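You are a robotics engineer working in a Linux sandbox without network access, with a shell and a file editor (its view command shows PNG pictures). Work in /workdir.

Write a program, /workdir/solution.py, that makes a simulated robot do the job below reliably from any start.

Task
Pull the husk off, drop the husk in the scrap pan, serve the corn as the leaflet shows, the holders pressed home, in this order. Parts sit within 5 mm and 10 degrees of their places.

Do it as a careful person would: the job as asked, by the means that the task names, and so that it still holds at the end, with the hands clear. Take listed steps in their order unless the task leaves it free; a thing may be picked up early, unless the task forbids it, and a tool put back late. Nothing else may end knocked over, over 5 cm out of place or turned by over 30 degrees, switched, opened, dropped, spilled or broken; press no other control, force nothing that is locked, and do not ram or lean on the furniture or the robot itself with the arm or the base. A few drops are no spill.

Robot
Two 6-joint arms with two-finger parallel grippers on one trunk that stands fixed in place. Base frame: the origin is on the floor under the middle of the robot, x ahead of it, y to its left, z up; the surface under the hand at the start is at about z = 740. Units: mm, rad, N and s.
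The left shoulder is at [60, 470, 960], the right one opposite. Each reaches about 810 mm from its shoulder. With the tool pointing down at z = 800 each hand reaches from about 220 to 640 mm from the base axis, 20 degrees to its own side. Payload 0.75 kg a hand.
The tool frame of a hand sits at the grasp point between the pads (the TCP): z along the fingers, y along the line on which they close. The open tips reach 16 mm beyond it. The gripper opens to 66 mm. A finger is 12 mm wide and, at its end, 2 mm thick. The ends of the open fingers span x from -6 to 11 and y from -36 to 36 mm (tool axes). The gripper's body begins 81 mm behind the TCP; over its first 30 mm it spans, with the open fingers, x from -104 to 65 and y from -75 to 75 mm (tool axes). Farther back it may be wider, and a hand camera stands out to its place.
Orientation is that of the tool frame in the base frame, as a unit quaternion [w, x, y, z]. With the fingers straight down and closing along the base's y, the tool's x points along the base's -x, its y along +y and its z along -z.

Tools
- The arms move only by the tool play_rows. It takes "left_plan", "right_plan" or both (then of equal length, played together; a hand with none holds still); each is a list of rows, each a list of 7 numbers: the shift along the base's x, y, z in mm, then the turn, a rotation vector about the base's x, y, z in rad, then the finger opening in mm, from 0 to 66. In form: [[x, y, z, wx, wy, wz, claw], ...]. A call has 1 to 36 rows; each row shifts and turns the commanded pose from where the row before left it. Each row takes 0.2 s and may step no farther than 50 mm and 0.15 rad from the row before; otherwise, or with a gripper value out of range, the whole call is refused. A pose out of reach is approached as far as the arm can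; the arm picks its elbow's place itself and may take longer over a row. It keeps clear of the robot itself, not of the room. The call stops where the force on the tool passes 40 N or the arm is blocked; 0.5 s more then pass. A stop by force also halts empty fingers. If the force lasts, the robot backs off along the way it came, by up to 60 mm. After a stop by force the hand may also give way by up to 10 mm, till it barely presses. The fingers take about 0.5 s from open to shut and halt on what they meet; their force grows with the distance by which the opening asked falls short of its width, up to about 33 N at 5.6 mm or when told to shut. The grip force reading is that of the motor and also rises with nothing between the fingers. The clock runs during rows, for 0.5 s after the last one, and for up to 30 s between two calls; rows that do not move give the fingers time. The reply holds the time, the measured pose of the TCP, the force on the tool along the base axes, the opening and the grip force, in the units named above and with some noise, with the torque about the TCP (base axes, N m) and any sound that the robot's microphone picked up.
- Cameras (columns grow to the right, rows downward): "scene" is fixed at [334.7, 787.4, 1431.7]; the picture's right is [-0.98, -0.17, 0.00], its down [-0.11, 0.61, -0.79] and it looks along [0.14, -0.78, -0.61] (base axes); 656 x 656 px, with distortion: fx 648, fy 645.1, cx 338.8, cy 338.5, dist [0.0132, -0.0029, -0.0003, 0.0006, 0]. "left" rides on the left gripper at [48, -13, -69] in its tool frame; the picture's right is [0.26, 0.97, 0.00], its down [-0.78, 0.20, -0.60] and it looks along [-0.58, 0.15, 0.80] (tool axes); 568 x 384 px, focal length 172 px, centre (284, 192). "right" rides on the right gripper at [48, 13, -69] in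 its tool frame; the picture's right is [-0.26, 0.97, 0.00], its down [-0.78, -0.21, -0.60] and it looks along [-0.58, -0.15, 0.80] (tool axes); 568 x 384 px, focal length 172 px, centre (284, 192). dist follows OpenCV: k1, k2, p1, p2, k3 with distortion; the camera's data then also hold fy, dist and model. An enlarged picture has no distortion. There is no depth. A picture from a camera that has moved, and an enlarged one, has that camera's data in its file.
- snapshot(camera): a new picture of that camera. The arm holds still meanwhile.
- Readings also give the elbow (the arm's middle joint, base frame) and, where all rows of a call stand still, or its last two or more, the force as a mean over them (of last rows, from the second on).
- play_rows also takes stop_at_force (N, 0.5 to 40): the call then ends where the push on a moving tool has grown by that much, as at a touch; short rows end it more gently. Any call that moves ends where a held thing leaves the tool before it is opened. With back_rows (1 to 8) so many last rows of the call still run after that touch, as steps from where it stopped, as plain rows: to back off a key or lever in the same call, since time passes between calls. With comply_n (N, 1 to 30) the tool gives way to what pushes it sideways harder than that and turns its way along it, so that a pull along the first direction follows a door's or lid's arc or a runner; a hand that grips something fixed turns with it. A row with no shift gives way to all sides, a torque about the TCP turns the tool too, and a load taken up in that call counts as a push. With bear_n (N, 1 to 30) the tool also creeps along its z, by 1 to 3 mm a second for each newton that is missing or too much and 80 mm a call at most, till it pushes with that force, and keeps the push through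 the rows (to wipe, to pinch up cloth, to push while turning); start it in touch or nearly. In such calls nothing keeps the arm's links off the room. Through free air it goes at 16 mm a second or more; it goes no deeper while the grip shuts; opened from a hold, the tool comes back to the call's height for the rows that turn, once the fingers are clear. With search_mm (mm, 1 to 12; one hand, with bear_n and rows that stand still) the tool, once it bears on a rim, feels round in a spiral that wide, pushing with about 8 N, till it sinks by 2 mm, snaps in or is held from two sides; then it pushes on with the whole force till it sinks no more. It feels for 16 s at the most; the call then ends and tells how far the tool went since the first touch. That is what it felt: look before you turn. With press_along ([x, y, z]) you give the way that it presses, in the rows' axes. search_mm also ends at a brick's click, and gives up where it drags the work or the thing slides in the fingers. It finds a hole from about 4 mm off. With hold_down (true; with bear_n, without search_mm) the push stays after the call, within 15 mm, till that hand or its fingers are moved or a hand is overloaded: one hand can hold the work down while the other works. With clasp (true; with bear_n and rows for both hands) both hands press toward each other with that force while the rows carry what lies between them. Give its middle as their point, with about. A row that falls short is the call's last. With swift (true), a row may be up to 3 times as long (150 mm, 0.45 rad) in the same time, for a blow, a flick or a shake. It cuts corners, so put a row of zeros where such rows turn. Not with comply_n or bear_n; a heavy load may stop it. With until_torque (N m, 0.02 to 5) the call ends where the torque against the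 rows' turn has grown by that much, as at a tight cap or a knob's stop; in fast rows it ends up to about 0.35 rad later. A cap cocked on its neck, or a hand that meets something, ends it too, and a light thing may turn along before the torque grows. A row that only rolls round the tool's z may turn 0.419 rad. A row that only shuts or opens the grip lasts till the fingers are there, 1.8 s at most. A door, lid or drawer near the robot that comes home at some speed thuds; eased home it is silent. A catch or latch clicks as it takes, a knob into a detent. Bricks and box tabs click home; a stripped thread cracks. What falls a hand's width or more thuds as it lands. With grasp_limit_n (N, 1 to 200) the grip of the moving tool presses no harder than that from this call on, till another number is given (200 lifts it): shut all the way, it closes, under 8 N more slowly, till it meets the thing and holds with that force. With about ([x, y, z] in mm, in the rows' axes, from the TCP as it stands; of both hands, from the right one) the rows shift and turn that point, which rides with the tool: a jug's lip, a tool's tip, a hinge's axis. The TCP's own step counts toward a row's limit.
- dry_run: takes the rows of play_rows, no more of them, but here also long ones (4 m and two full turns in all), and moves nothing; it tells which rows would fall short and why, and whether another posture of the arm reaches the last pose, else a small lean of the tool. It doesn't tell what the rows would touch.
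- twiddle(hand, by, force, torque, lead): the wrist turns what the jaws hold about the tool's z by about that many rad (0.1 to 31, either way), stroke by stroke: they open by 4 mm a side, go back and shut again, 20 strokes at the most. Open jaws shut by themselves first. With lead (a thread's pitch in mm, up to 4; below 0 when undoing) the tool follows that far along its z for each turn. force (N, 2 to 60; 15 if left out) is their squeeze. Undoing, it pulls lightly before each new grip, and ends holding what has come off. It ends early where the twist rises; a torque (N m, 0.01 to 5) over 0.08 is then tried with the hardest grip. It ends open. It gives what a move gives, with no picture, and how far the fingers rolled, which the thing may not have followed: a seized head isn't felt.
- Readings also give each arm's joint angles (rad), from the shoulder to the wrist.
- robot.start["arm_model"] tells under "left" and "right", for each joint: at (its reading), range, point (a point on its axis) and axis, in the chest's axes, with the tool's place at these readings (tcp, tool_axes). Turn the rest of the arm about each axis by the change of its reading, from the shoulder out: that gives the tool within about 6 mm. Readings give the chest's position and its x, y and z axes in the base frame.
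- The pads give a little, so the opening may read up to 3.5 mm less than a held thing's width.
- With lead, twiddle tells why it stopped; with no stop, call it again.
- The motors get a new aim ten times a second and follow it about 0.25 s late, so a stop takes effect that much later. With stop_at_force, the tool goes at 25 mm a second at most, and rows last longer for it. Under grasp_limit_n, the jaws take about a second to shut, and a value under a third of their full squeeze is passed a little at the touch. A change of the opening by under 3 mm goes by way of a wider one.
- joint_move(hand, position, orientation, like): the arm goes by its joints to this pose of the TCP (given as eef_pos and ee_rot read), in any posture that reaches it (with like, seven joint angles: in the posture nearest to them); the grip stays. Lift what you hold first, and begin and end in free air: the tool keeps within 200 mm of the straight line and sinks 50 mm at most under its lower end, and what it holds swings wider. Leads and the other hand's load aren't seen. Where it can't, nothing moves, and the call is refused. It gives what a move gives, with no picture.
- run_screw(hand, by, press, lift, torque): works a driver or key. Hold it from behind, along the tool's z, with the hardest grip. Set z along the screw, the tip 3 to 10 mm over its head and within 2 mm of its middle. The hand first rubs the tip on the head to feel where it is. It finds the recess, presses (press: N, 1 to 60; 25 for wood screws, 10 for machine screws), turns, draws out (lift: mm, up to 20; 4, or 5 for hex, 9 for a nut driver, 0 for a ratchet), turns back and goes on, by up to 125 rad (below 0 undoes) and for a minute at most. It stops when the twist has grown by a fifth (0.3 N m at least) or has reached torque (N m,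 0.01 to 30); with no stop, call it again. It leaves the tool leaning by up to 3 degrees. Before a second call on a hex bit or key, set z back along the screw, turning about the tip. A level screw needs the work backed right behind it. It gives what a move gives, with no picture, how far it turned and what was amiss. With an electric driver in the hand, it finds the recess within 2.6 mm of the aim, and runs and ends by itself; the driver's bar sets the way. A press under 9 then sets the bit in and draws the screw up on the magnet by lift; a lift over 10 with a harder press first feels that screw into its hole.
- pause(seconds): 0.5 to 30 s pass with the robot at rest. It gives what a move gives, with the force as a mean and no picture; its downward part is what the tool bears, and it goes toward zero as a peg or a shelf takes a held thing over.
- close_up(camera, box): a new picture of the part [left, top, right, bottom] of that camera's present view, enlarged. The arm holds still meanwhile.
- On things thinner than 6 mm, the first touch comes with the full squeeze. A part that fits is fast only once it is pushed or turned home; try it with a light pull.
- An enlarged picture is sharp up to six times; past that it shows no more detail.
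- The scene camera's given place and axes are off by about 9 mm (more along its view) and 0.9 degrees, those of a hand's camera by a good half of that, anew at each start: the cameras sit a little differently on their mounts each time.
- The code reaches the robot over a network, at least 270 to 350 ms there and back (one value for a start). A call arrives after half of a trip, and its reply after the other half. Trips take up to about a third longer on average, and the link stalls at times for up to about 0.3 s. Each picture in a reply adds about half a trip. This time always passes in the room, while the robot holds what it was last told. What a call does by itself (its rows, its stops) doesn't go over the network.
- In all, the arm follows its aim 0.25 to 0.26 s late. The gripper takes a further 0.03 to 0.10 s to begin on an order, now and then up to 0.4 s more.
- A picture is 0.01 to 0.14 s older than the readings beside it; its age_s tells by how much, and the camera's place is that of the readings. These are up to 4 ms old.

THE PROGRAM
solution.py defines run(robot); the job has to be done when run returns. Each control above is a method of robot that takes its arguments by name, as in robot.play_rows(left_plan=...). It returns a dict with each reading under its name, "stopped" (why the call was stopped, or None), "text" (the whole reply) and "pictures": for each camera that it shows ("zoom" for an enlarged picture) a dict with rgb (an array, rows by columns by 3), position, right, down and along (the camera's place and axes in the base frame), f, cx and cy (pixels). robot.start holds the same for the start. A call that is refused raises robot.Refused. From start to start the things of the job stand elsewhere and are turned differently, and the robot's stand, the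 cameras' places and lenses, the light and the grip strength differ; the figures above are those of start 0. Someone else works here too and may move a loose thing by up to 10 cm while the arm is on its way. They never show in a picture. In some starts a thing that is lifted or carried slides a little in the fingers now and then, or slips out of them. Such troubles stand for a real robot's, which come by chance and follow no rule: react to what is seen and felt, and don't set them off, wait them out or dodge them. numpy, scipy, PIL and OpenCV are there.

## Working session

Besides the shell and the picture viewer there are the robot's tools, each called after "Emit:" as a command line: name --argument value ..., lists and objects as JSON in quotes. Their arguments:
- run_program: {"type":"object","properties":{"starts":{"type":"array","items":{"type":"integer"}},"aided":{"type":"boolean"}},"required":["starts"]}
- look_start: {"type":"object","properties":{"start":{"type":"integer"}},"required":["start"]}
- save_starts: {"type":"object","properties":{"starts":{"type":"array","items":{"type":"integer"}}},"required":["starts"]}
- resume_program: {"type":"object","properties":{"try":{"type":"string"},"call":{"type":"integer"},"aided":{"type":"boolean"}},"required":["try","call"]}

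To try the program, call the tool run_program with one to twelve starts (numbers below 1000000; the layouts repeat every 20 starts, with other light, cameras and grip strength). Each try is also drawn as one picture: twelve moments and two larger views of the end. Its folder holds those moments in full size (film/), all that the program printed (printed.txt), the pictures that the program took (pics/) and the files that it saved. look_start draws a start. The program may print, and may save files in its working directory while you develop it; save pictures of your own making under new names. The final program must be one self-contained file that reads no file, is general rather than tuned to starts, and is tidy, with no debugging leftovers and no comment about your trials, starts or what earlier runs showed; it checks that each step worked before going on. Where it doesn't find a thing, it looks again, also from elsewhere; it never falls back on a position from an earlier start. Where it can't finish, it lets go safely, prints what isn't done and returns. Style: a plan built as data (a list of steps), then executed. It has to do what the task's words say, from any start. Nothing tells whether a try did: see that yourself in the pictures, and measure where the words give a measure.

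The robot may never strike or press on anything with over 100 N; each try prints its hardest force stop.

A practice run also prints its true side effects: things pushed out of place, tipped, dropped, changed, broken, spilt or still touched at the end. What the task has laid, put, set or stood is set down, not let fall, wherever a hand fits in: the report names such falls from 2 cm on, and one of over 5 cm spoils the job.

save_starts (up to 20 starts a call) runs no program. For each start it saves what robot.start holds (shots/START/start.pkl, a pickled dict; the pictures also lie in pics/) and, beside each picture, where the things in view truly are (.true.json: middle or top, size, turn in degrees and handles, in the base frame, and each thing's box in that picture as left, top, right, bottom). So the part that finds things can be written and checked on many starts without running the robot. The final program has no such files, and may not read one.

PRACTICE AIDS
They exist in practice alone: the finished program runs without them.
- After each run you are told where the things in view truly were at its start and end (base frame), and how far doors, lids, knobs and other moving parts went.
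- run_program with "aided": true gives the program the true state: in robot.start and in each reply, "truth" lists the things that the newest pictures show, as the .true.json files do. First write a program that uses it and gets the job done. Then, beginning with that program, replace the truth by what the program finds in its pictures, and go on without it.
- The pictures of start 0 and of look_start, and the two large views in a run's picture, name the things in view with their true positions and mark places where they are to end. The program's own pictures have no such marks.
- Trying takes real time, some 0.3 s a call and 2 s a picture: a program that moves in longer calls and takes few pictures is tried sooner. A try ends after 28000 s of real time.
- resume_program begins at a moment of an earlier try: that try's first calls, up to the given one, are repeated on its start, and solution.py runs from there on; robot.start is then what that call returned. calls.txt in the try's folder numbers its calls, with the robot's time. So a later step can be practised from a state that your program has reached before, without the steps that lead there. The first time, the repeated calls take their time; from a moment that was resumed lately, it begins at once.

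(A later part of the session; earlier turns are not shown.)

```bash
cd /workdir; cat src/e_things.py src/f_scene.py
```

```text
# ---------------------------------------------------------------- round things
# Each has its axis along the z of its frame.

def along(point, axis):
    """A frame at a point with its z along an axis; its x is level."""
    z = unit(axis)
    x = unit(np.cross(UP, z)) if abs(z[2]) < 0.999 else unit(np.cross([0, 1, 0], z))
    return Pose(point, np.stack([x, np.cross(z, x), z], 1))


def greenness(c):
    return np.minimum(c[..., 1] - c[..., 0], 1.5 * (c[..., 1] - c[..., 2])) / (c.sum(-1) + 0.3)


def holder_green(c):
    return 1.5 * np.clip(greenness(c), -0.02, 0.14)


def leaf_green(c):
    return 3.5 * np.clip(greenness(c), -0.06, 0.03)


def corn_yellow(c):
    red = np.maximum(c[..., 0] - c[..., 1], 0)
    return 2.5 * np.clip((c[..., 1] - c[..., 2] - 1.7 * red) / (c.sum(-1) + 0.3), -0.03, 0.09)


def china_white(c):
    return 0.3 * (c[..., 1] + c[..., 2])


def tin_grey(c):
    blue = blueness(c)
    return 1.5 * np.where(blue < 0.05, np.clip(blue, -0.12, 0), -0.12)


class Kind:
    """A kind of round thing: its mass, the colour that sets it off, its grain in mm, and its convex parts."""

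    def __init__(self, name, mass, colour, grain, *parts):
        self.name, self.mass, self.colour, self.grain = name, mass, colour, grain
        self.parts = [turned_part(*profile) for profile in parts]
        self.points = np.vstack(self.parts)
        self.radius = self.points[:, 0].max()
        self.ends = vec(self.points[:, 2].min(), self.points[:, 2].max())
        self.reaches = (12, 8, 5, 5) if grain else (8, 5, 3, 1.5, 0.8)


# A holder's frame lies under its collar, and z points along the handle, away from the spike.
# The husk has the frame of the cob in it, and z points to its tip. The other frames lie in the middle.
SPIKE, HANDLE = 20.0, 40.0
COB_RADIUS, COB_END, COB_AXIS_Z = 22.0, 75.0, 30.5
CROCK_HALF = 18.0

HOLDER = Kind("holder", 0.0, holder_green, 0, [(0, 10.6), (0.8, 11), (3, 11), (5, 8.3)],
              [(5, 8.1), (8, 8.4), (34, 8.4), (39, 7), (HANDLE, 6)])
COB = Kind("cob", 0.2, corn_yellow, 2.5,
           [(s * z, r) for s in (-1, 1) for z, r in ((75.5, 15.5), (74, 19), (70, 21.8), (62, 22.8), (20, 22.8))])
HUSK = Kind("husk", 0.04, leaf_green, 2.5, [(-36, 27.3), (20, 27.3), (80, 27.3), (108, 23), (122, 15), (132, 7)])
CROCK = Kind("crock", 0.08, china_white, 0, [(-CROCK_HALF, 22), (CROCK_HALF, 22)])

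# Doubt about a pose: mm along its own x, y and z, and rad about its x and y.
STANDING, LYING = vec(7, 7, 1, 0.005, 0.005), vec(6, 1, 10, 0.01, 0.08)
IN_THE_AIR, IN_OWN_HAND = vec(5, 5, 5, 0.06, 0.06), vec(2, 2, 2, 0.06, 0.06)


def fit_round(view, kind, guess, doubt):
    """Fits a round thing near a guessed pose. The fit's quality is low unless all sides that show are matched."""
    def pose(x):
        return guess * Pose(np.zeros(3), np.eye(3)).nudged(np.r_[x * doubt, 0])

    def outline(eye):
        return silhouette(kind.parts, eye, max(0.5, 1.5 * np.linalg.norm(eye.p) / view.f))

    view = view.coarser(max(1, kind.grain * view.f / np.linalg.norm(guess.p - view.pose.p)))
    fit = EdgeFit(view, lambda x: pose(x).inverse() * view.pose, np.zeros(5),
                  [(unhidden(view, outline), colour_step(kind.colour))], kind.reaches)
    fit.pose, fit.quality = pose(fit.x), 0.0
    if fit.score:
        ends = np.abs(fit.points[:, 2] - kind.ends.mean()) > 0.46 * np.ptp(kind.ends)
        fit.quality = min(fit.share, fit.score / (0.6 * len(outline(fit.pose.inverse() * view.pose))),
                          0.2 + fit.good[ends].sum() / (ends.sum() + 2))
    return fit


def box_distance(points, half, radius=0.0):
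    """Signed distance to a box round the origin, with these half sizes and rounded edges."""
    out = np.abs(points) - half + radius
    return np.linalg.norm(np.maximum(out, 0), axis=-1) + np.minimum(out.max(-1), 0) - radius


def patches(view, colour, near, reach, half, radius, yaws=(0,), count=8):
    """Level frames round a point in which a rounded box stands out in a colour, with its contrast, best first."""
    step = max(1.5, min(half) / 14)
    size = int((np.hypot(*half) + 12) / step)
    span = step * np.arange(-int(reach / step) - size, int(reach / step) + size + 1)
    ground = near + np.stack([*np.meshgrid(span, span), np.zeros((len(span),) * 2)], -1)
    pixels = view.project(ground)
    seen = (view.shows(pixels) & (view.sample(finger_mask(view).astype(np.uint8), pixels) == 0)).astype(np.float32)
    value = colour(view.sample(view.image, pixels)).astype(np.float32) * seen
    stencil = (ground - near)[len(span) // 2 - size:, len(span) // 2 - size:][:2 * size + 1, :2 * size + 1]
    contrasts = []
    for yaw in yaws:
        depth = box_distance((stencil @ rot_z(yaw))[..., :2], half, radius)
        bands = [(band / band.sum()).astype(np.float32) for band in (abs(depth + 9) < 8, abs(depth - 6.5) < 4.5)]
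        (inner, outer), shares = ([cv2.filter2D(image, -1, band) for band in bands] for image in (value, seen))
        shown = np.clip(np.minimum(*shares), 0, 1)
        contrasts.append((inner / np.maximum(shares[0], 0.1) - outer / np.maximum(shares[1], 0.1))
                         * np.sqrt(shown) * (shown > 0.35))
    contrast = np.max(contrasts, 0) * (np.linalg.norm(ground - near, axis=-1) < reach)
    found = []
    while len(found) < count and contrast.max() > 0.015:
        top = np.unravel_index(contrast.argmax(), contrast.shape)
        frame = Pose(ground[top], rot_z(yaws[np.argmax([c[top] for c in contrasts])]))
        found.append((frame, contrast[top]))
        contrast[box_distance(frame.inner(ground)[..., :2], half, radius) < 0.5 * min(half)] = 0
    return found


def find_lying(view, kind, near, reach, count):
    """Fits of things of this kind whose axes lie level round a point."""
    half, fits = vec(np.ptp(kind.ends) / 2, kind.radius), []
    for frame, _ in patches(view, kind.colour, near, reach, half, 8, np.arange(0, 180, 6) * DEG, count):
        guesses = [along(frame.p - kind.ends.mean() * axis, axis) for axis in (frame.R[:, 0], -frame.R[:, 0])]
        fits.append(best(fit_round(view, kind, guess, LYING) for guess in guesses))
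    return fits


def find_standing(view, kind, near, reach, count):
    """Fits of things of this kind that stand round a point."""
    middle = kind.ends.mean() * UP
    found = patches(view, kind.colour, near + middle, reach, vec(1, 1) * kind.radius, kind.radius, count=count)
    return [fit_round(view, kind, along(frame.p - middle, UP), STANDING) for frame, _ in found]


PAN_HALF = vec(137.5, 62.5, 50)


def find_pan(view, near):
    """The pan's frame on the table, with x along it toward the left; or None."""
    rim = vec(*near[:2], TABLE + PAN_HALF[2])
    for frame, contrast in patches(view, tin_grey, rim, 200, PAN_HALF[:2], 15, np.arange(44, 137, 2) * DEG, 1):
        if contrast > 0.05:
            return frame.shifted(-PAN_HALF[2] * UP)
    return None


def find_hole(view, guess, outward):
    """The ray (base frame) to the dark dot in a cob's end face near a guessed point, or None."""
    face, step = along(guess, outward), 0.25
    u, v = np.meshgrid(np.arange(-16, 16, step), np.arange(-34, 34, step))
    pixels = view.project(face.outer(np.stack([u, v, 0 * u], -1)))
    image = cv2.GaussianBlur(view.sample(view.image, pixels), (0, 0), 0.5 / step)
    corn = (2 * image[..., 0] - image[..., 2]) * view.shows(pixels)
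    ring = np.sort([np.roll(corn, np.round(p[:2] / step).astype(int), (0, 1)) for p in circle(0, 4.5, 12)], 0)[2]
    contrast = (ring - corn) / (ring + 0.1) * view.shows(pixels, 8) * (np.abs(u) < 11) * (np.abs(v) < 29)
    top = np.unravel_index(contrast.argmax(), u.shape)
    if contrast[top] < 0.2:
        return None
    dark = np.clip(0.7 * ring[top] + 0.3 * corn[top] - corn, 0, 0.3 * (ring[top] - corn[top]))
    dark *= np.hypot(u - u[top], v - v[top]) < 4
    return unit(face.outer(vec((dark * u).sum(), (dark * v).sum(), 0) / dark.sum()) - view.pose.p)


def cob_shift(before, after, hole, outward):
    """How far outward a cob has moved between two pictures, by the kernels on top of its end; or None."""
    step, face = 0.3, along(hole, outward)

    def kernels(view, lengths, arc):
        length, angle = np.meshgrid(np.arange(*lengths, step), np.arange(-arc, arc, step) / COB_RADIUS)
        points = np.stack([COB_RADIUS * np.sin(angle), COB_RADIUS * np.cos(angle), length], -1)
        image = view.sample(view.image, view.project(face.outer(points)))
        return cv2.GaussianBlur(image, (0, 0), 0.4 / step) - cv2.GaussianBlur(image, (0, 0), 4 / step)

    match = cv2.matchTemplate(kernels(after, (-27, 14), 15), kernels(before, (-15, 2), 11), cv2.TM_CCOEFF_NORMED)
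    _, likeness, _, (column, _) = cv2.minMaxLoc(match)
    log("likeness %.2f" % likeness, round(column * step - 12, 1))
    return column * step - 12 if likeness > 0.45 else None


# ---------------------------------------------------------------- what stands where

BOARD_TOP, BLOCK_TOP, PAN_FLOOR = TABLE + 12, TABLE + 36, TABLE + 4
BOARD_HALF, BLOCK_HALF = vec(150, 137, 12), vec(45, 90, 36)
ROOM = 8.0      # mm that the hands like to keep from what they pass


class Thing:
    """A round thing. placed tells that it has come to its place."""

    def __init__(self, kind, pose):
        self.kind, self.pose, self.placed = kind, pose, False

    @property
    def axis(self):
        return self.pose.R[:, 2]

    @property
    def upright(self):
        return self.axis[2] > 0.9

    def distance(self, points):
        x, y, z = np.moveaxis(self.pose.inner(points), -1, 0)
        half = vec(self.kind.radius, np.ptp(self.kind.ends) / 2)
        return box_distance(np.stack([np.hypot(x, y), z - self.kind.ends.mean()], -1), half)

    def surroundings(self):
        """The corners of a box round it, with some room."""
        return self.pose.outer([(x, y, z) for x in (-1, 1) for y in (-1, 1) for z in self.kind.ends + [-9, 9]]
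                               * vec(self.kind.radius + 9, self.kind.radius + 9, 1))


def hand_points(width):
    """Points all over the side of the hand that faces the work, in the tool's frame."""
    points = []
    for z in np.r_[np.arange(-58, TIP_Z, 4.5), TIP_Z]:
        back, front, thick = (np.interp(z, FINGER_SECTIONS[:, 0], FINGER_SECTIONS[:, k]) for k in (1, 2, 3))
        points += [(x, s * (width / 2 * GAP_PER_WIDTH + t), z)
                   for x in np.linspace(back, front, 3) for t in (0, thick) for s in (-1, 1)]
    for a, b, half in (((-25, -81), (25, -81), 75), ((-25, -81), (-102, -96), 25), ((-102, -96), (-111, -117), 25),
                       ((-111, -117), (-45, -210), 35), ((40, -70), (65, -78), 35), ((65, -78), (45, -210), 35)):
        points += [(x, y, z) for x, z in np.linspace(a, b, 8) for y in np.linspace(-half, half, half // 6)]
    return np.array(points)


class Scene:
    """What is known of the table: the frames of the dishes and boards, and the things that no hand holds."""

    def __init__(self):
        self.server = self.server_found = self.pan = self.board = self.block = None
        self.things = []
        self.served = []    # the cobs in their grooves
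        self.lost = []      # things that are not where they were

    def loose(self, kind):
        return [thing for thing in self.things if thing.kind is kind and not thing.placed]

    def groove(self, number):
        return along(self.server.outer([GROOVES[number], 0, COB_AXIS_Z]), self.server.R[:, 1])

    def ring(self):
        return along(self.server.outer([RING_X, 0, PLATE_Z + CROCK_HALF]), UP)

    def move_server(self, pose):
        for thing in self.things:
            if thing.placed and thing.kind is not HUSK:
                thing.pose = pose * self.server.inverse() * thing.pose
        self.server = pose

    def support(self, point):
        """The height of what lies under a point."""
        for frame, half, top in ((self.server, (PLATE_X, PLATE_Y), TABLE + PLATE_Z), (self.pan, PAN_HALF, PAN_FLOOR),
                                 (self.block, BLOCK_HALF, BLOCK_TOP), (self.board, BOARD_HALF, BOARD_TOP)):
            if frame and np.all(np.abs(frame.inner(point)[:2]) < half[:2]):
                return top
        return TABLE

    def distances(self, points, but=()):
        """How near these points come to each thing, dish and board."""
        x, y, z = self.server.inner(points).T
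        found = [z, np.maximum(np.maximum(np.abs(x) - PLATE_X, np.abs(y) - PLATE_Y), z - server_height(x, y))]
        found += [box_distance(frame.inner(points), half) for frame, half in
                  ((self.pan, PAN_HALF), (self.block, BLOCK_HALF), (self.board, BOARD_HALF)) if frame]
        found += [thing.distance(points) for thing in self.things if thing not in but]
        return np.array([d.min() for d in found])

    def squeeze(self, arm, poses, width, but=(), cargo=np.zeros((0, 3))):
        """How tight it is for a hand in these poses: 0 with room to spare, infinite if it can't be there."""
        if any(arm.solve(pose) is None for pose in poses):
            return np.inf
        points = np.vstack([hand_points(width), cargo])
        gaps = self.distances(np.vstack([pose.outer(points) for pose in poses]), but)
        return np.inf if gaps.min() < -0.5 else (np.maximum(ROOM - gaps, 0) ** 2).sum()

    def unhidden(self, view, edges, frame, things):
        """Wraps edges(camera) of something in a frame so that it leaves out what these things hide."""
        def visible(eye):
            samples = edges(eye)
            points = frame.outer(samples[:, :3])
            sight = points[:, None] + unit(view.pose.p - points)[:, None] * np.arange(0, 100, 4)[:, None]
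            return samples[np.all([np.ones(len(points), bool)] + [t.distance(sight).min(1) > 2 for t in things], 0)]
        return visible


def roomiest(options, squeeze):
    """The option with the least squeeze, earlier ones being favoured; None if none will do."""
    costs = [squeeze(option) + 0.7 * rank for rank, option in enumerate(options)]
    return options[np.argmin(costs)] if costs and min(costs) < np.inf else None
```

```bash
cd /workdir; cat src/g_grips.py src/m_survey.py src/n_handle.py src/p_husk.py
```

```text
# ---------------------------------------------------------------- grips

PAD_X = 2.7       # the middle of the fingertips along the tool's x
OPENING = {HOLDER: 32, COB: 62, HUSK: 66, CROCK: 62}
LET_GO = {HOLDER: 26, COB: 54, HUSK: 62, CROCK: 52}
GRIPPED = {HOLDER: (9, 21), COB: (37, 48), HUSK: (45, 57), CROCK: (38, 47)}


def in_hand(angle, at, depth):
    """The pose in the tool's frame of a round thing that is gripped at its own z = at, so deep beyond the TCP.

    Its -z makes this angle (degrees) with the fingers, toward the camera's side."""
    R = rot_y(angle * DEG + np.pi)
    return Pose(vec(PAD_X, 0, depth) - at * R[:, 2], R)


def aim(held, place, wrist):
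    """The tool pose that has a held round thing in a place, with the wrist off to this side of its axis."""
    def frame(z, side):
        x = unit(side - (side @ z) * z)
        return np.stack([x, np.cross(z, x), z], 1)

    R = frame(place.R[:, 2], wrist) @ frame(held.R[:, 2], -UP).T
    return Pose(place.p - R @ held.p, R)


class Grip:
    """A way to take a thing: its pose in the hand, the wrist's side, and how far back and up the hand starts."""

    def __init__(self, held, wrist, back=0, up=0):
        self.held, self.wrist, self.back, self.up = held, wrist, back, up

    def pose(self, place, away=0.0):
        """The tool's pose; away runs from 0 in the grip to 1 where the hand starts."""
        pose = aim(self.held, place, self.wrist)
        return pose.shifted(away * (self.up * UP - self.back * pose.R[:, 2]))


def banked(place, angles=(0, 14, -14, 27, -27)):
    """Sides for the wrist above a lying thing."""
    return [np.cos(a * DEG) * UP + np.sin(a * DEG) * place.R[:, 0] for a in angles]


def lying_grips(place, angles, at, depth=7, back=0, up=60):
    return [Grip(in_hand(angle, at, depth), wrist, back, up) for wrist in banked(place) for angle in angles]


def standing_grips(held, heading, spread, back, up):
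    """Grips with the fingers pointing about this heading, give or take the spread (degrees)."""
    turns = sorted(range(-spread, spread + 1, 10), key=abs)
    return [Grip(held, -level(heading + a * DEG), back, up) for a in turns]


# ---------------------------------------------------------------- getting ready

def viewpoint(arm, target, heading, lean, roll, distance):
    """A pose that has the target in the free part of the hand's picture; angles in degrees, as for the right hand."""
    m = INWARD[arm.side]
    R = tool_axes(m * heading * DEG, lean * DEG) @ rot_z(m * roll * DEG)
    sight = R @ arm.mount.R @ unit(vec(0, -0.35, 1))
    return arm.raised(Pose(target - distance * sight - R @ arm.mount.p, R))


def first_sight(rig, arm, server):
    """Looks over the middle of the table until the server is seen."""
    spots = [vec(440, y, TABLE) for y in (0, -90, 90, 0)]
    for target, distance in zip(([server.p] if server else []) + spots, (300, 300, 330, 330, 380)):
        rig.go(arm, viewpoint(arm, target, 90, 35, 0, distance))
        fit = seek_server(rig.look(arm))
        if fit:
            return fit.server
    raise Trouble("the server was not found")


def find_mount(rig, arm, server):
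    for shift in (-45, -20, -70):
        above = server.outer([shift, -10 * INWARD[arm.side], 120])
        rig.go(arm, arm.raised(Pose(above, tool_axes(INWARD[arm.side] * 90 * DEG, 35 * DEG))))
        mount = calibrate_mount(rig.look(arm, (194, 100, 374, 222)))
        if mount:
            return mount
    raise Trouble(f"the {arm.side} camera does not see its fingers")


def calibrate(rig):
    """Measures the joint offsets and camera mounts of both arms against the server, and returns its pose."""
    server, sightings = None, []
    for arm in rig.arms:
        server = first_sight(rig, arm, server)
        arm.mount = find_mount(rig, arm, server)
        for angles in ((90, 30, -10, 260), (110, 55, -60, 270), (-30, 40, 90, 270), (30, 40, 0, 270)):
            rig.go(arm, viewpoint(arm, server.p, *angles))
            view = rig.look(arm)
            fit = seek_server(view, server)
            if fit:
                sightings.append((view, fit))
        rig.park(arm)
    while all(sum(view.arm is arm for view, _ in sightings) >= 3 for arm in rig.arms):
        server, errors, misses = adjust_arms(sightings, server)
        log("calibration", misses.max().round(2), min(round(float(f.share), 2) for _, f in sightings), len(misses))
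        if misses.max() < 1.3:
            for arm in rig.arms:
                arm.offset, arm.mount = errors[arm][:6], arm.mount.nudged(errors[arm][6:])
            return server
        del sightings[misses.argmax()]
    raise Trouble("the views of the server do not agree")


# ---------------------------------------------------------------- looking things up

LOOKOUTS = [("right", 450, -290), ("left", 440, 290), ("right", 430, -70), ("left", 430, 70),
            ("right", 380, -380), ("left", 380, 390), ("right", 540, -200), ("left", 540, 200)]


def lookouts(rig, near):
    """Yields pictures of the table from one place after another, those near a point first."""
    for side, x, y in sorted(LOOKOUTS, key=lambda spot: np.hypot(spot[1] - near[0], spot[2] - near[1])):
        arm = getattr(rig, side)
        rig.go(arm, viewpoint(arm, vec(x, y, TABLE + 35), 90, 12, 0, 370))
        yield rig.look(arm), vec(x, y, 0)


def new_things(scene, kind, fits, least):
    """Things for the good fits that do not belong to anything known, best first."""
    found = []
    for fit in sorted(fits, key=lambda fit: -fit.quality):
        thing = Thing(kind, fit.pose)
        core = fit.pose.outer(np.outer(kind.ends.mean() + np.ptp(kind.ends) * vec(-0.3, 0, 0.3), UP))
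        if fit.quality > least and all(other.distance(core).min() > 0 for other in scene.things + found):
            found.append(thing)
    return found


def row_frame(things, heading):
    """The frame on the table under the middle of things in rows; its x lies along them, near this heading."""
    points = np.array([thing.pose.p for thing in things]) * [1, 1, 0]
    middle = points.mean(0)
    lengthwise = heading_of(np.linalg.svd(points - middle)[2][0])
    return planar(*middle[:2], heading + wrap(2 * (lengthwise - heading)) / 2)


def survey_right(rig, scene):
    """Finds the pan, and the holders in their block."""
    for view, spot in lookouts(rig, vec(450, -400)):
        scene.pan = scene.pan or find_pan(view, spot + [50, 0, 0])
        fits = find_standing(view, HOLDER, spot + BLOCK_TOP * UP, 220, 8)
        holders = new_things(scene, HOLDER, fits, 0.25)
        log("holders", [round(f.quality, 2) for f in fits], scene.pan and scene.pan.p)
        if scene.pan and len(holders) == 8:
            block = row_frame(holders, 90 * DEG) * Pose(np.zeros(3), rot_z(-90 * DEG))
            if all(np.all(np.abs(block.inner(h.pose.p)[:2]) < BLOCK_HALF[:2] - 10) for h in holders):
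                scene.block = block
                scene.things += holders
                return
    raise Trouble("the pan and the eight holders were not found")


def survey_left(rig, scene):
    """Finds the husk, the bare cobs and their board."""
    for view, spot in lookouts(rig, vec(440, 400)):
        known = list(scene.things)
        for kind, count in ((HUSK, 1), (COB, 3)):
            fits = find_lying(view, kind, spot + (BOARD_TOP + kind.radius - 1) * UP, 220, count + 3)
            log(kind.name, [round(f.quality, 2) for f in fits])
            scene.things += new_things(scene, kind, fits, 0.3)[:count]
        if len(scene.things) == len(known) + 4:
            row = row_frame(scene.loose(COB), 0)
            scene.board = row.shifted(row.R @ vec(-39, 48, 0))
            return
        scene.things = known
    raise Trouble("the husk and the three bare cobs were not found")


def see(rig, scene, arm, thing):
    """Looks at a thing from close by and puts its pose right. Returns whether it was seen."""
    kind, resting = thing.kind, thing in scene.things
    doubt = IN_THE_AIR if not resting else STANDING if thing.upright else LYING
    view = rig.look(arm) if kind.grain else rig.look_closely(arm, thing.surroundings())
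    fits = [fit_round(view, kind, thing.pose, doubt)]
    if resting and (kind.grain or fits[0].quality < 0.55):
        find = find_standing if thing.upright else find_lying
        fits += find(view if kind.grain else rig.look(arm), kind, thing.pose.p, 120, 4)
    others = copy.copy(scene)
    others.things = [other for other in scene.things if other is not thing and other.kind is kind]
    found = new_things(others, kind, fits, 0.42)
    log("see", kind.name, view.name[:4], [round(f.quality, 2) for f in fits[:3]], found and (found[0].pose.p - thing.pose.p).round(1))
    if found:
        axis = found[0].axis * (np.sign(found[0].axis @ thing.axis) if kind is COB else 1)
        thing.pose = along(found[0].pose.p, axis)
    return bool(found)


def see_held(rig, arm, view=None):
    """Looks how a thing sits in the fingers."""
    thing = arm.thing
    thing.pose = arm.pose * arm.held
    view = view or rig.look_closely(arm, thing.surroundings())
    fit = fit_round(view, thing.kind, arm.pose * arm.held, IN_OWN_HAND)
    if fit.quality < 0.6:
        pads = Pose(vec(PAD_X, 0, 7), np.eye(3))
        slips = [pads * Pose(vec(x, 0, z), rot_y(a * DEG)) * pads.inverse() * arm.held
                 for x in (0, -7, 7) for z in (0, 5) for a in (0, -18, 18)]
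        fit = best(fit_round(view, thing.kind, arm.pose * held, IN_OWN_HAND) for held in slips)
    log("held", thing.kind.name, view.name[:4], round(fit.quality, 2), (arm.pose.inverse() * fit.pose).p - arm.held.p)
    if fit.quality > 0.4:
        thing.pose, arm.held = fit.pose, arm.pose.inverse() * fit.pose


def see_server(rig, scene, view):
    """Puts the server's pose right as this picture shows it. Returns whether it was seen about where it stood."""
    known, spread = scene.server, vec(5, 5, 0.02, 1.5, 0.004, 0.004)
    things = scene.things + [arm.thing for arm in rig.arms if arm.thing]

    def pose(x):
        x = x * spread
        return known.nudged(vec(x[0], x[1], x[3], x[4], x[5], x[2]))

    edges = scene.unhidden(view, unhidden(view, visible_server_edges), known, things)
    fit = EdgeFit(view, lambda x: pose(x).inverse() * view.pose, np.zeros(6), [(edges, server_response)], (7, 4, 2, 1.2))
    across = np.abs(fit.points[:, 1]) > GROOVE_END - 1 if fit.score else []
    log("server", view.name[:4], round(fit.share, 2), round(fit.score), fit.score and round(fit.good[across].mean(), 2), fit.x * spread * [1, 1, 57, 1, 57, 57])
    if fit.share < 0.3 or fit.good[across].sum() < 8 + 0.25 * np.sum(across):
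        return False
    seen = pose(fit.x)
    under = view.on_plane(view.project(seen.outer(fit.points[fit.good].mean(0))), TABLE + 13)
    yaw = heading_of(seen.R[:, 0])
    scene.move_server(planar(*(under - rot_z(yaw) @ fit.points[fit.good].mean(0))[:2], yaw))
    return True


# ---------------------------------------------------------------- taking and leaving

def choose_grip(scene, arm, thing, grips, place=None):
    place = place or thing.pose
    return roomiest(grips, lambda grip: scene.squeeze(arm, [grip.pose(place, away) for away in (0, 0.5, 1)],
                                                      OPENING[thing.kind], [thing]))


def approach(rig, scene, arm, thing, grips, alone=True):
    """Brings the open hand round a thing, by sight. grips(pose) lists the ways to take it, the best first."""
    for _ in range(4):
        grip, expected = choose_grip(scene, arm, thing, grips(thing.pose)), thing.pose
        if grip is None:
            raise Trouble(f"the {arm.side} hand cannot get at the {thing.kind.name}")
        arm.claw = OPENING[thing.kind]
        rig.go(arm, grip.pose(expected, 1), alone)
        if not see(rig, scene, arm, thing):
            mislay(scene, thing)
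            raise Trouble(f"the {thing.kind.name} is not where it was")
        if np.linalg.norm(thing.pose.p - expected.p) < 14 and thing.axis @ expected.R[:, 2] > 0.98:
            break
    if thing.kind is HOLDER:
        rig.move(arm, grip.pose(thing.pose, 0.5), speed=50)
        see(rig, scene, arm, thing)
    rig.move(arm, grip.pose(thing.pose, 0.5), grip.pose(thing.pose), speed=55)
    rig.settle(arm, grip.pose(thing.pose))
    return grip


def shut_on(rig, scene, arm, thing, kind=None):
    """Shuts the fingers on a thing that lies between them."""
    narrow, wide = GRIPPED[kind or thing.kind]
    width = rig.grip(arm, 0)
    log("shut", arm.side, thing.kind.name, width)
    if not narrow < width < wide:
        rig.grip(arm, OPENING[thing.kind])
        raise Trouble(f"the {arm.side} hand missed the {thing.kind.name}")
    seen = arm.pose.inverse() * thing.pose
    arm.thing, arm.held = thing, along(seen.p * [1, 0, 1], seen.R[:, 2] * [1, 0, 1])
    if thing in scene.things:
        scene.things.remove(thing)


def take(rig, scene, arm, thing, grips):
    approach(rig, scene, arm, thing, grips)
    shut_on(rig, scene, arm, thing)


def let_go(rig, scene, arm, back=0, up=0):
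    """Opens the hand and draws it away, back along its fingers and up."""
    thing, arm.bound = arm.thing, False
    arm.thing = None
    if thing is not rig.other(arm).thing:
        thing.pose = along((arm.pose * arm.held).p, (arm.pose * arm.held).R[:, 2])
        scene.things.append(thing)
    rig.grip(arm, LET_GO[thing.kind])
    rig.move(arm, arm.pose.shifted(up * UP - back * arm.pose.R[:, 2]), speed=90, free=False)
    return thing


def mislay(scene, thing):
    if thing in scene.things:
        scene.things.remove(thing)
        scene.lost.append(thing)


def check_hold(arm):
    if arm.width < GRIPPED[arm.thing.kind][0]:
        raise Trouble(f"the {arm.thing.kind.name} slipped out of the {arm.side} hand")


def hand_over(rig, scene, giver, place, wrist, grips):
    """One hand holds its thing out in a place, and the other takes it."""
    taker, thing = rig.other(giver), giver.thing
    rig.go(giver, aim(giver.held, place, wrist))
    check_hold(giver)
    thing.pose = giver.pose * giver.held
    approach(rig, scene, taker, thing, grips, alone=False)
    shut_on(rig, scene, taker, thing)
    giver.bound = True
    let_go(rig, scene, giver, back=50)
    check_hold(taker)


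def choose_setting(scene, arm, kind, grips, place):
    """The grip with which a hand can best set a thing down in a place, and how tight that is."""
    def squeeze(grip):
        return scene.squeeze(arm, [grip.pose(place).shifted(up * UP) for up in (0, 15, 30)], LET_GO[kind])

    grip = roomiest(grips, squeeze)
    return grip, squeeze(grip) if grip else np.inf


def carry(rig, scene, arm, pose):
    """Lifts what the hand holds and takes it to a pose, as low over the table as it can go."""
    start, cargo = arm.pose, arm.held.outer(arm.thing.kind.points)
    for rise in range(24, 80, 12):
        first = start.shifted(rise * UP)
        last = pose.shifted(max(first.p[2] - pose.p[2], 0) * UP)
        way = [first.towards(last, t) for t in np.linspace(0, 1, 30)]
        if scene.squeeze(arm, way, arm.width, cargo=cargo) < 10:
            rig.give_way(arm, pose)
            rig.move(arm, first, last, pose, speed=130)
            break
    else:
        rig.go(arm, pose)
    check_hold(arm)


def set_down(rig, scene, arm, grip, place):
    """Lowers what the hand holds into a place from just above it."""
    pose = aim(arm.held, place, grip.wrist)
    hover = pose.shifted((arm.pose.p[2] - pose.p[2]) * UP).towards(pose, 0.3)
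    rig.move(arm, hover, speed=40)
    rig.settle(arm, hover, within=0.7)
    rig.move(arm, pose.shifted(-1.5 * UP), speed=30, free=False)
    check_hold(arm)
    return (arm.pose * arm.held).p[2] - place.p[2]


# ---------------------------------------------------------------- the husk

BARE_END, PULL = -55, 135      # where the cob is held, along its axis, and how far the husk is drawn


def husk_grips(place):
    return lying_grips(place, (60, 52), 55)


def end_grips(at):
    """Grips from the side of the husk's mouth."""
    return lambda place: lying_grips(place, (228, 222, 217), at, back=45, up=10)


def bring_within_reach(rig, scene, husk):
    """The left hand draws the husk along the board until the right one can get at the bare end."""
    for mm in range(0, 140, 10):
        place = husk.pose.shifted(-mm * husk.axis)
        if all(choose_grip(scene, rig.right, husk, end_grips(at)(place), place) for at in (BARE_END, BARE_END + 12)):
            if mm:
                rig.move(rig.left, rig.left.pose.shifted(-mm * husk.axis), speed=40, free=False)
            husk.pose = rig.left.pose * rig.left.held
            return
    raise Trouble("the right hand cannot reach the bare end of the cob")


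def pull_husk(rig, scene):
    left, right = rig.arms
    husk = find(rig, scene, HUSK)
    take(rig, scene, left, husk, husk_grips)
    left.bound = True
    bring_within_reach(rig, scene, husk)
    approach(rig, scene, right, husk, end_grips(BARE_END), alone=False)
    cob = Thing(COB, husk.pose)
    shut_on(rig, scene, right, cob)
    right.bound = True
    rig.move(left, left.pose.shifted(PULL * husk.axis + 2 * UP), speed=45, free=False)
    check_hold(left)
    check_hold(right)
    drawn = ((left.pose * left.held).p - (right.pose * right.held).p) @ husk.axis
    log("drawn", drawn)
    if drawn < PULL - 18:
        raise Trouble("the husk did not come off")
    left.bound = False
    rig.move(right, right.pose.shifted(-4 * UP), speed=25, free=False)
    let_go(rig, scene, right, back=45, up=15)


def drop_husk(rig, scene):
    left, right = rig.arms
    if not left.thing and not right.thing:
        husk = find(rig, scene, HUSK)
        if scene.support(husk.pose.outer([0, 0, 50])) == PAN_FLOOR:
            husk.placed = True
            return
        direct = choose_grip(scene, right, husk, end_grips(-10)(husk.pose))
        take(rig, scene, *((right, husk, end_grips(-10)) if direct else (left, husk, husk_grips)))
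    if left.thing:
        hand_over(rig, scene, left, along(vec(380, 100, 850), level(85 * DEG)), UP, end_grips(-10))
    for _ in range(2):
        place = along(scene.pan.outer([-62, 0, 44]), scene.pan.R[:, 0])
        rig.go(right, aim(right.held, place, UP).shifted(110 * UP))
        check_hold(right)
        known, scene.pan = scene.pan, find_pan(rig.look(right), scene.pan.p)
        log("pan", scene.pan and scene.pan.p - known.p)
        if scene.pan is None:
            scene.pan = search_pan(rig, known)
        if np.linalg.norm(scene.pan.p - known.p) < 15:
            break
    place = along(scene.pan.outer([-62, 0, 44]), scene.pan.R[:, 0])
    rig.move(right, aim(right.held, place, UP).shifted(50 * UP), aim(right.held, place, UP), speed=80)
    husk = let_go(rig, scene, right, up=110)
    husk.pose = place.shifted(-13 * UP)
    if not see(rig, scene, right, husk) or scene.support(husk.pose.outer([0, 0, 50])) != PAN_FLOOR:
        mislay(scene, husk)
        raise Trouble("the husk is not seen in the pan")
    husk.placed = True


def search_pan(rig, known):
    for view, _ in lookouts(rig, known.p):
        pan = find_pan(view, known.p)
        if pan:
            return pan
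    raise Trouble("the pan was not found")
```

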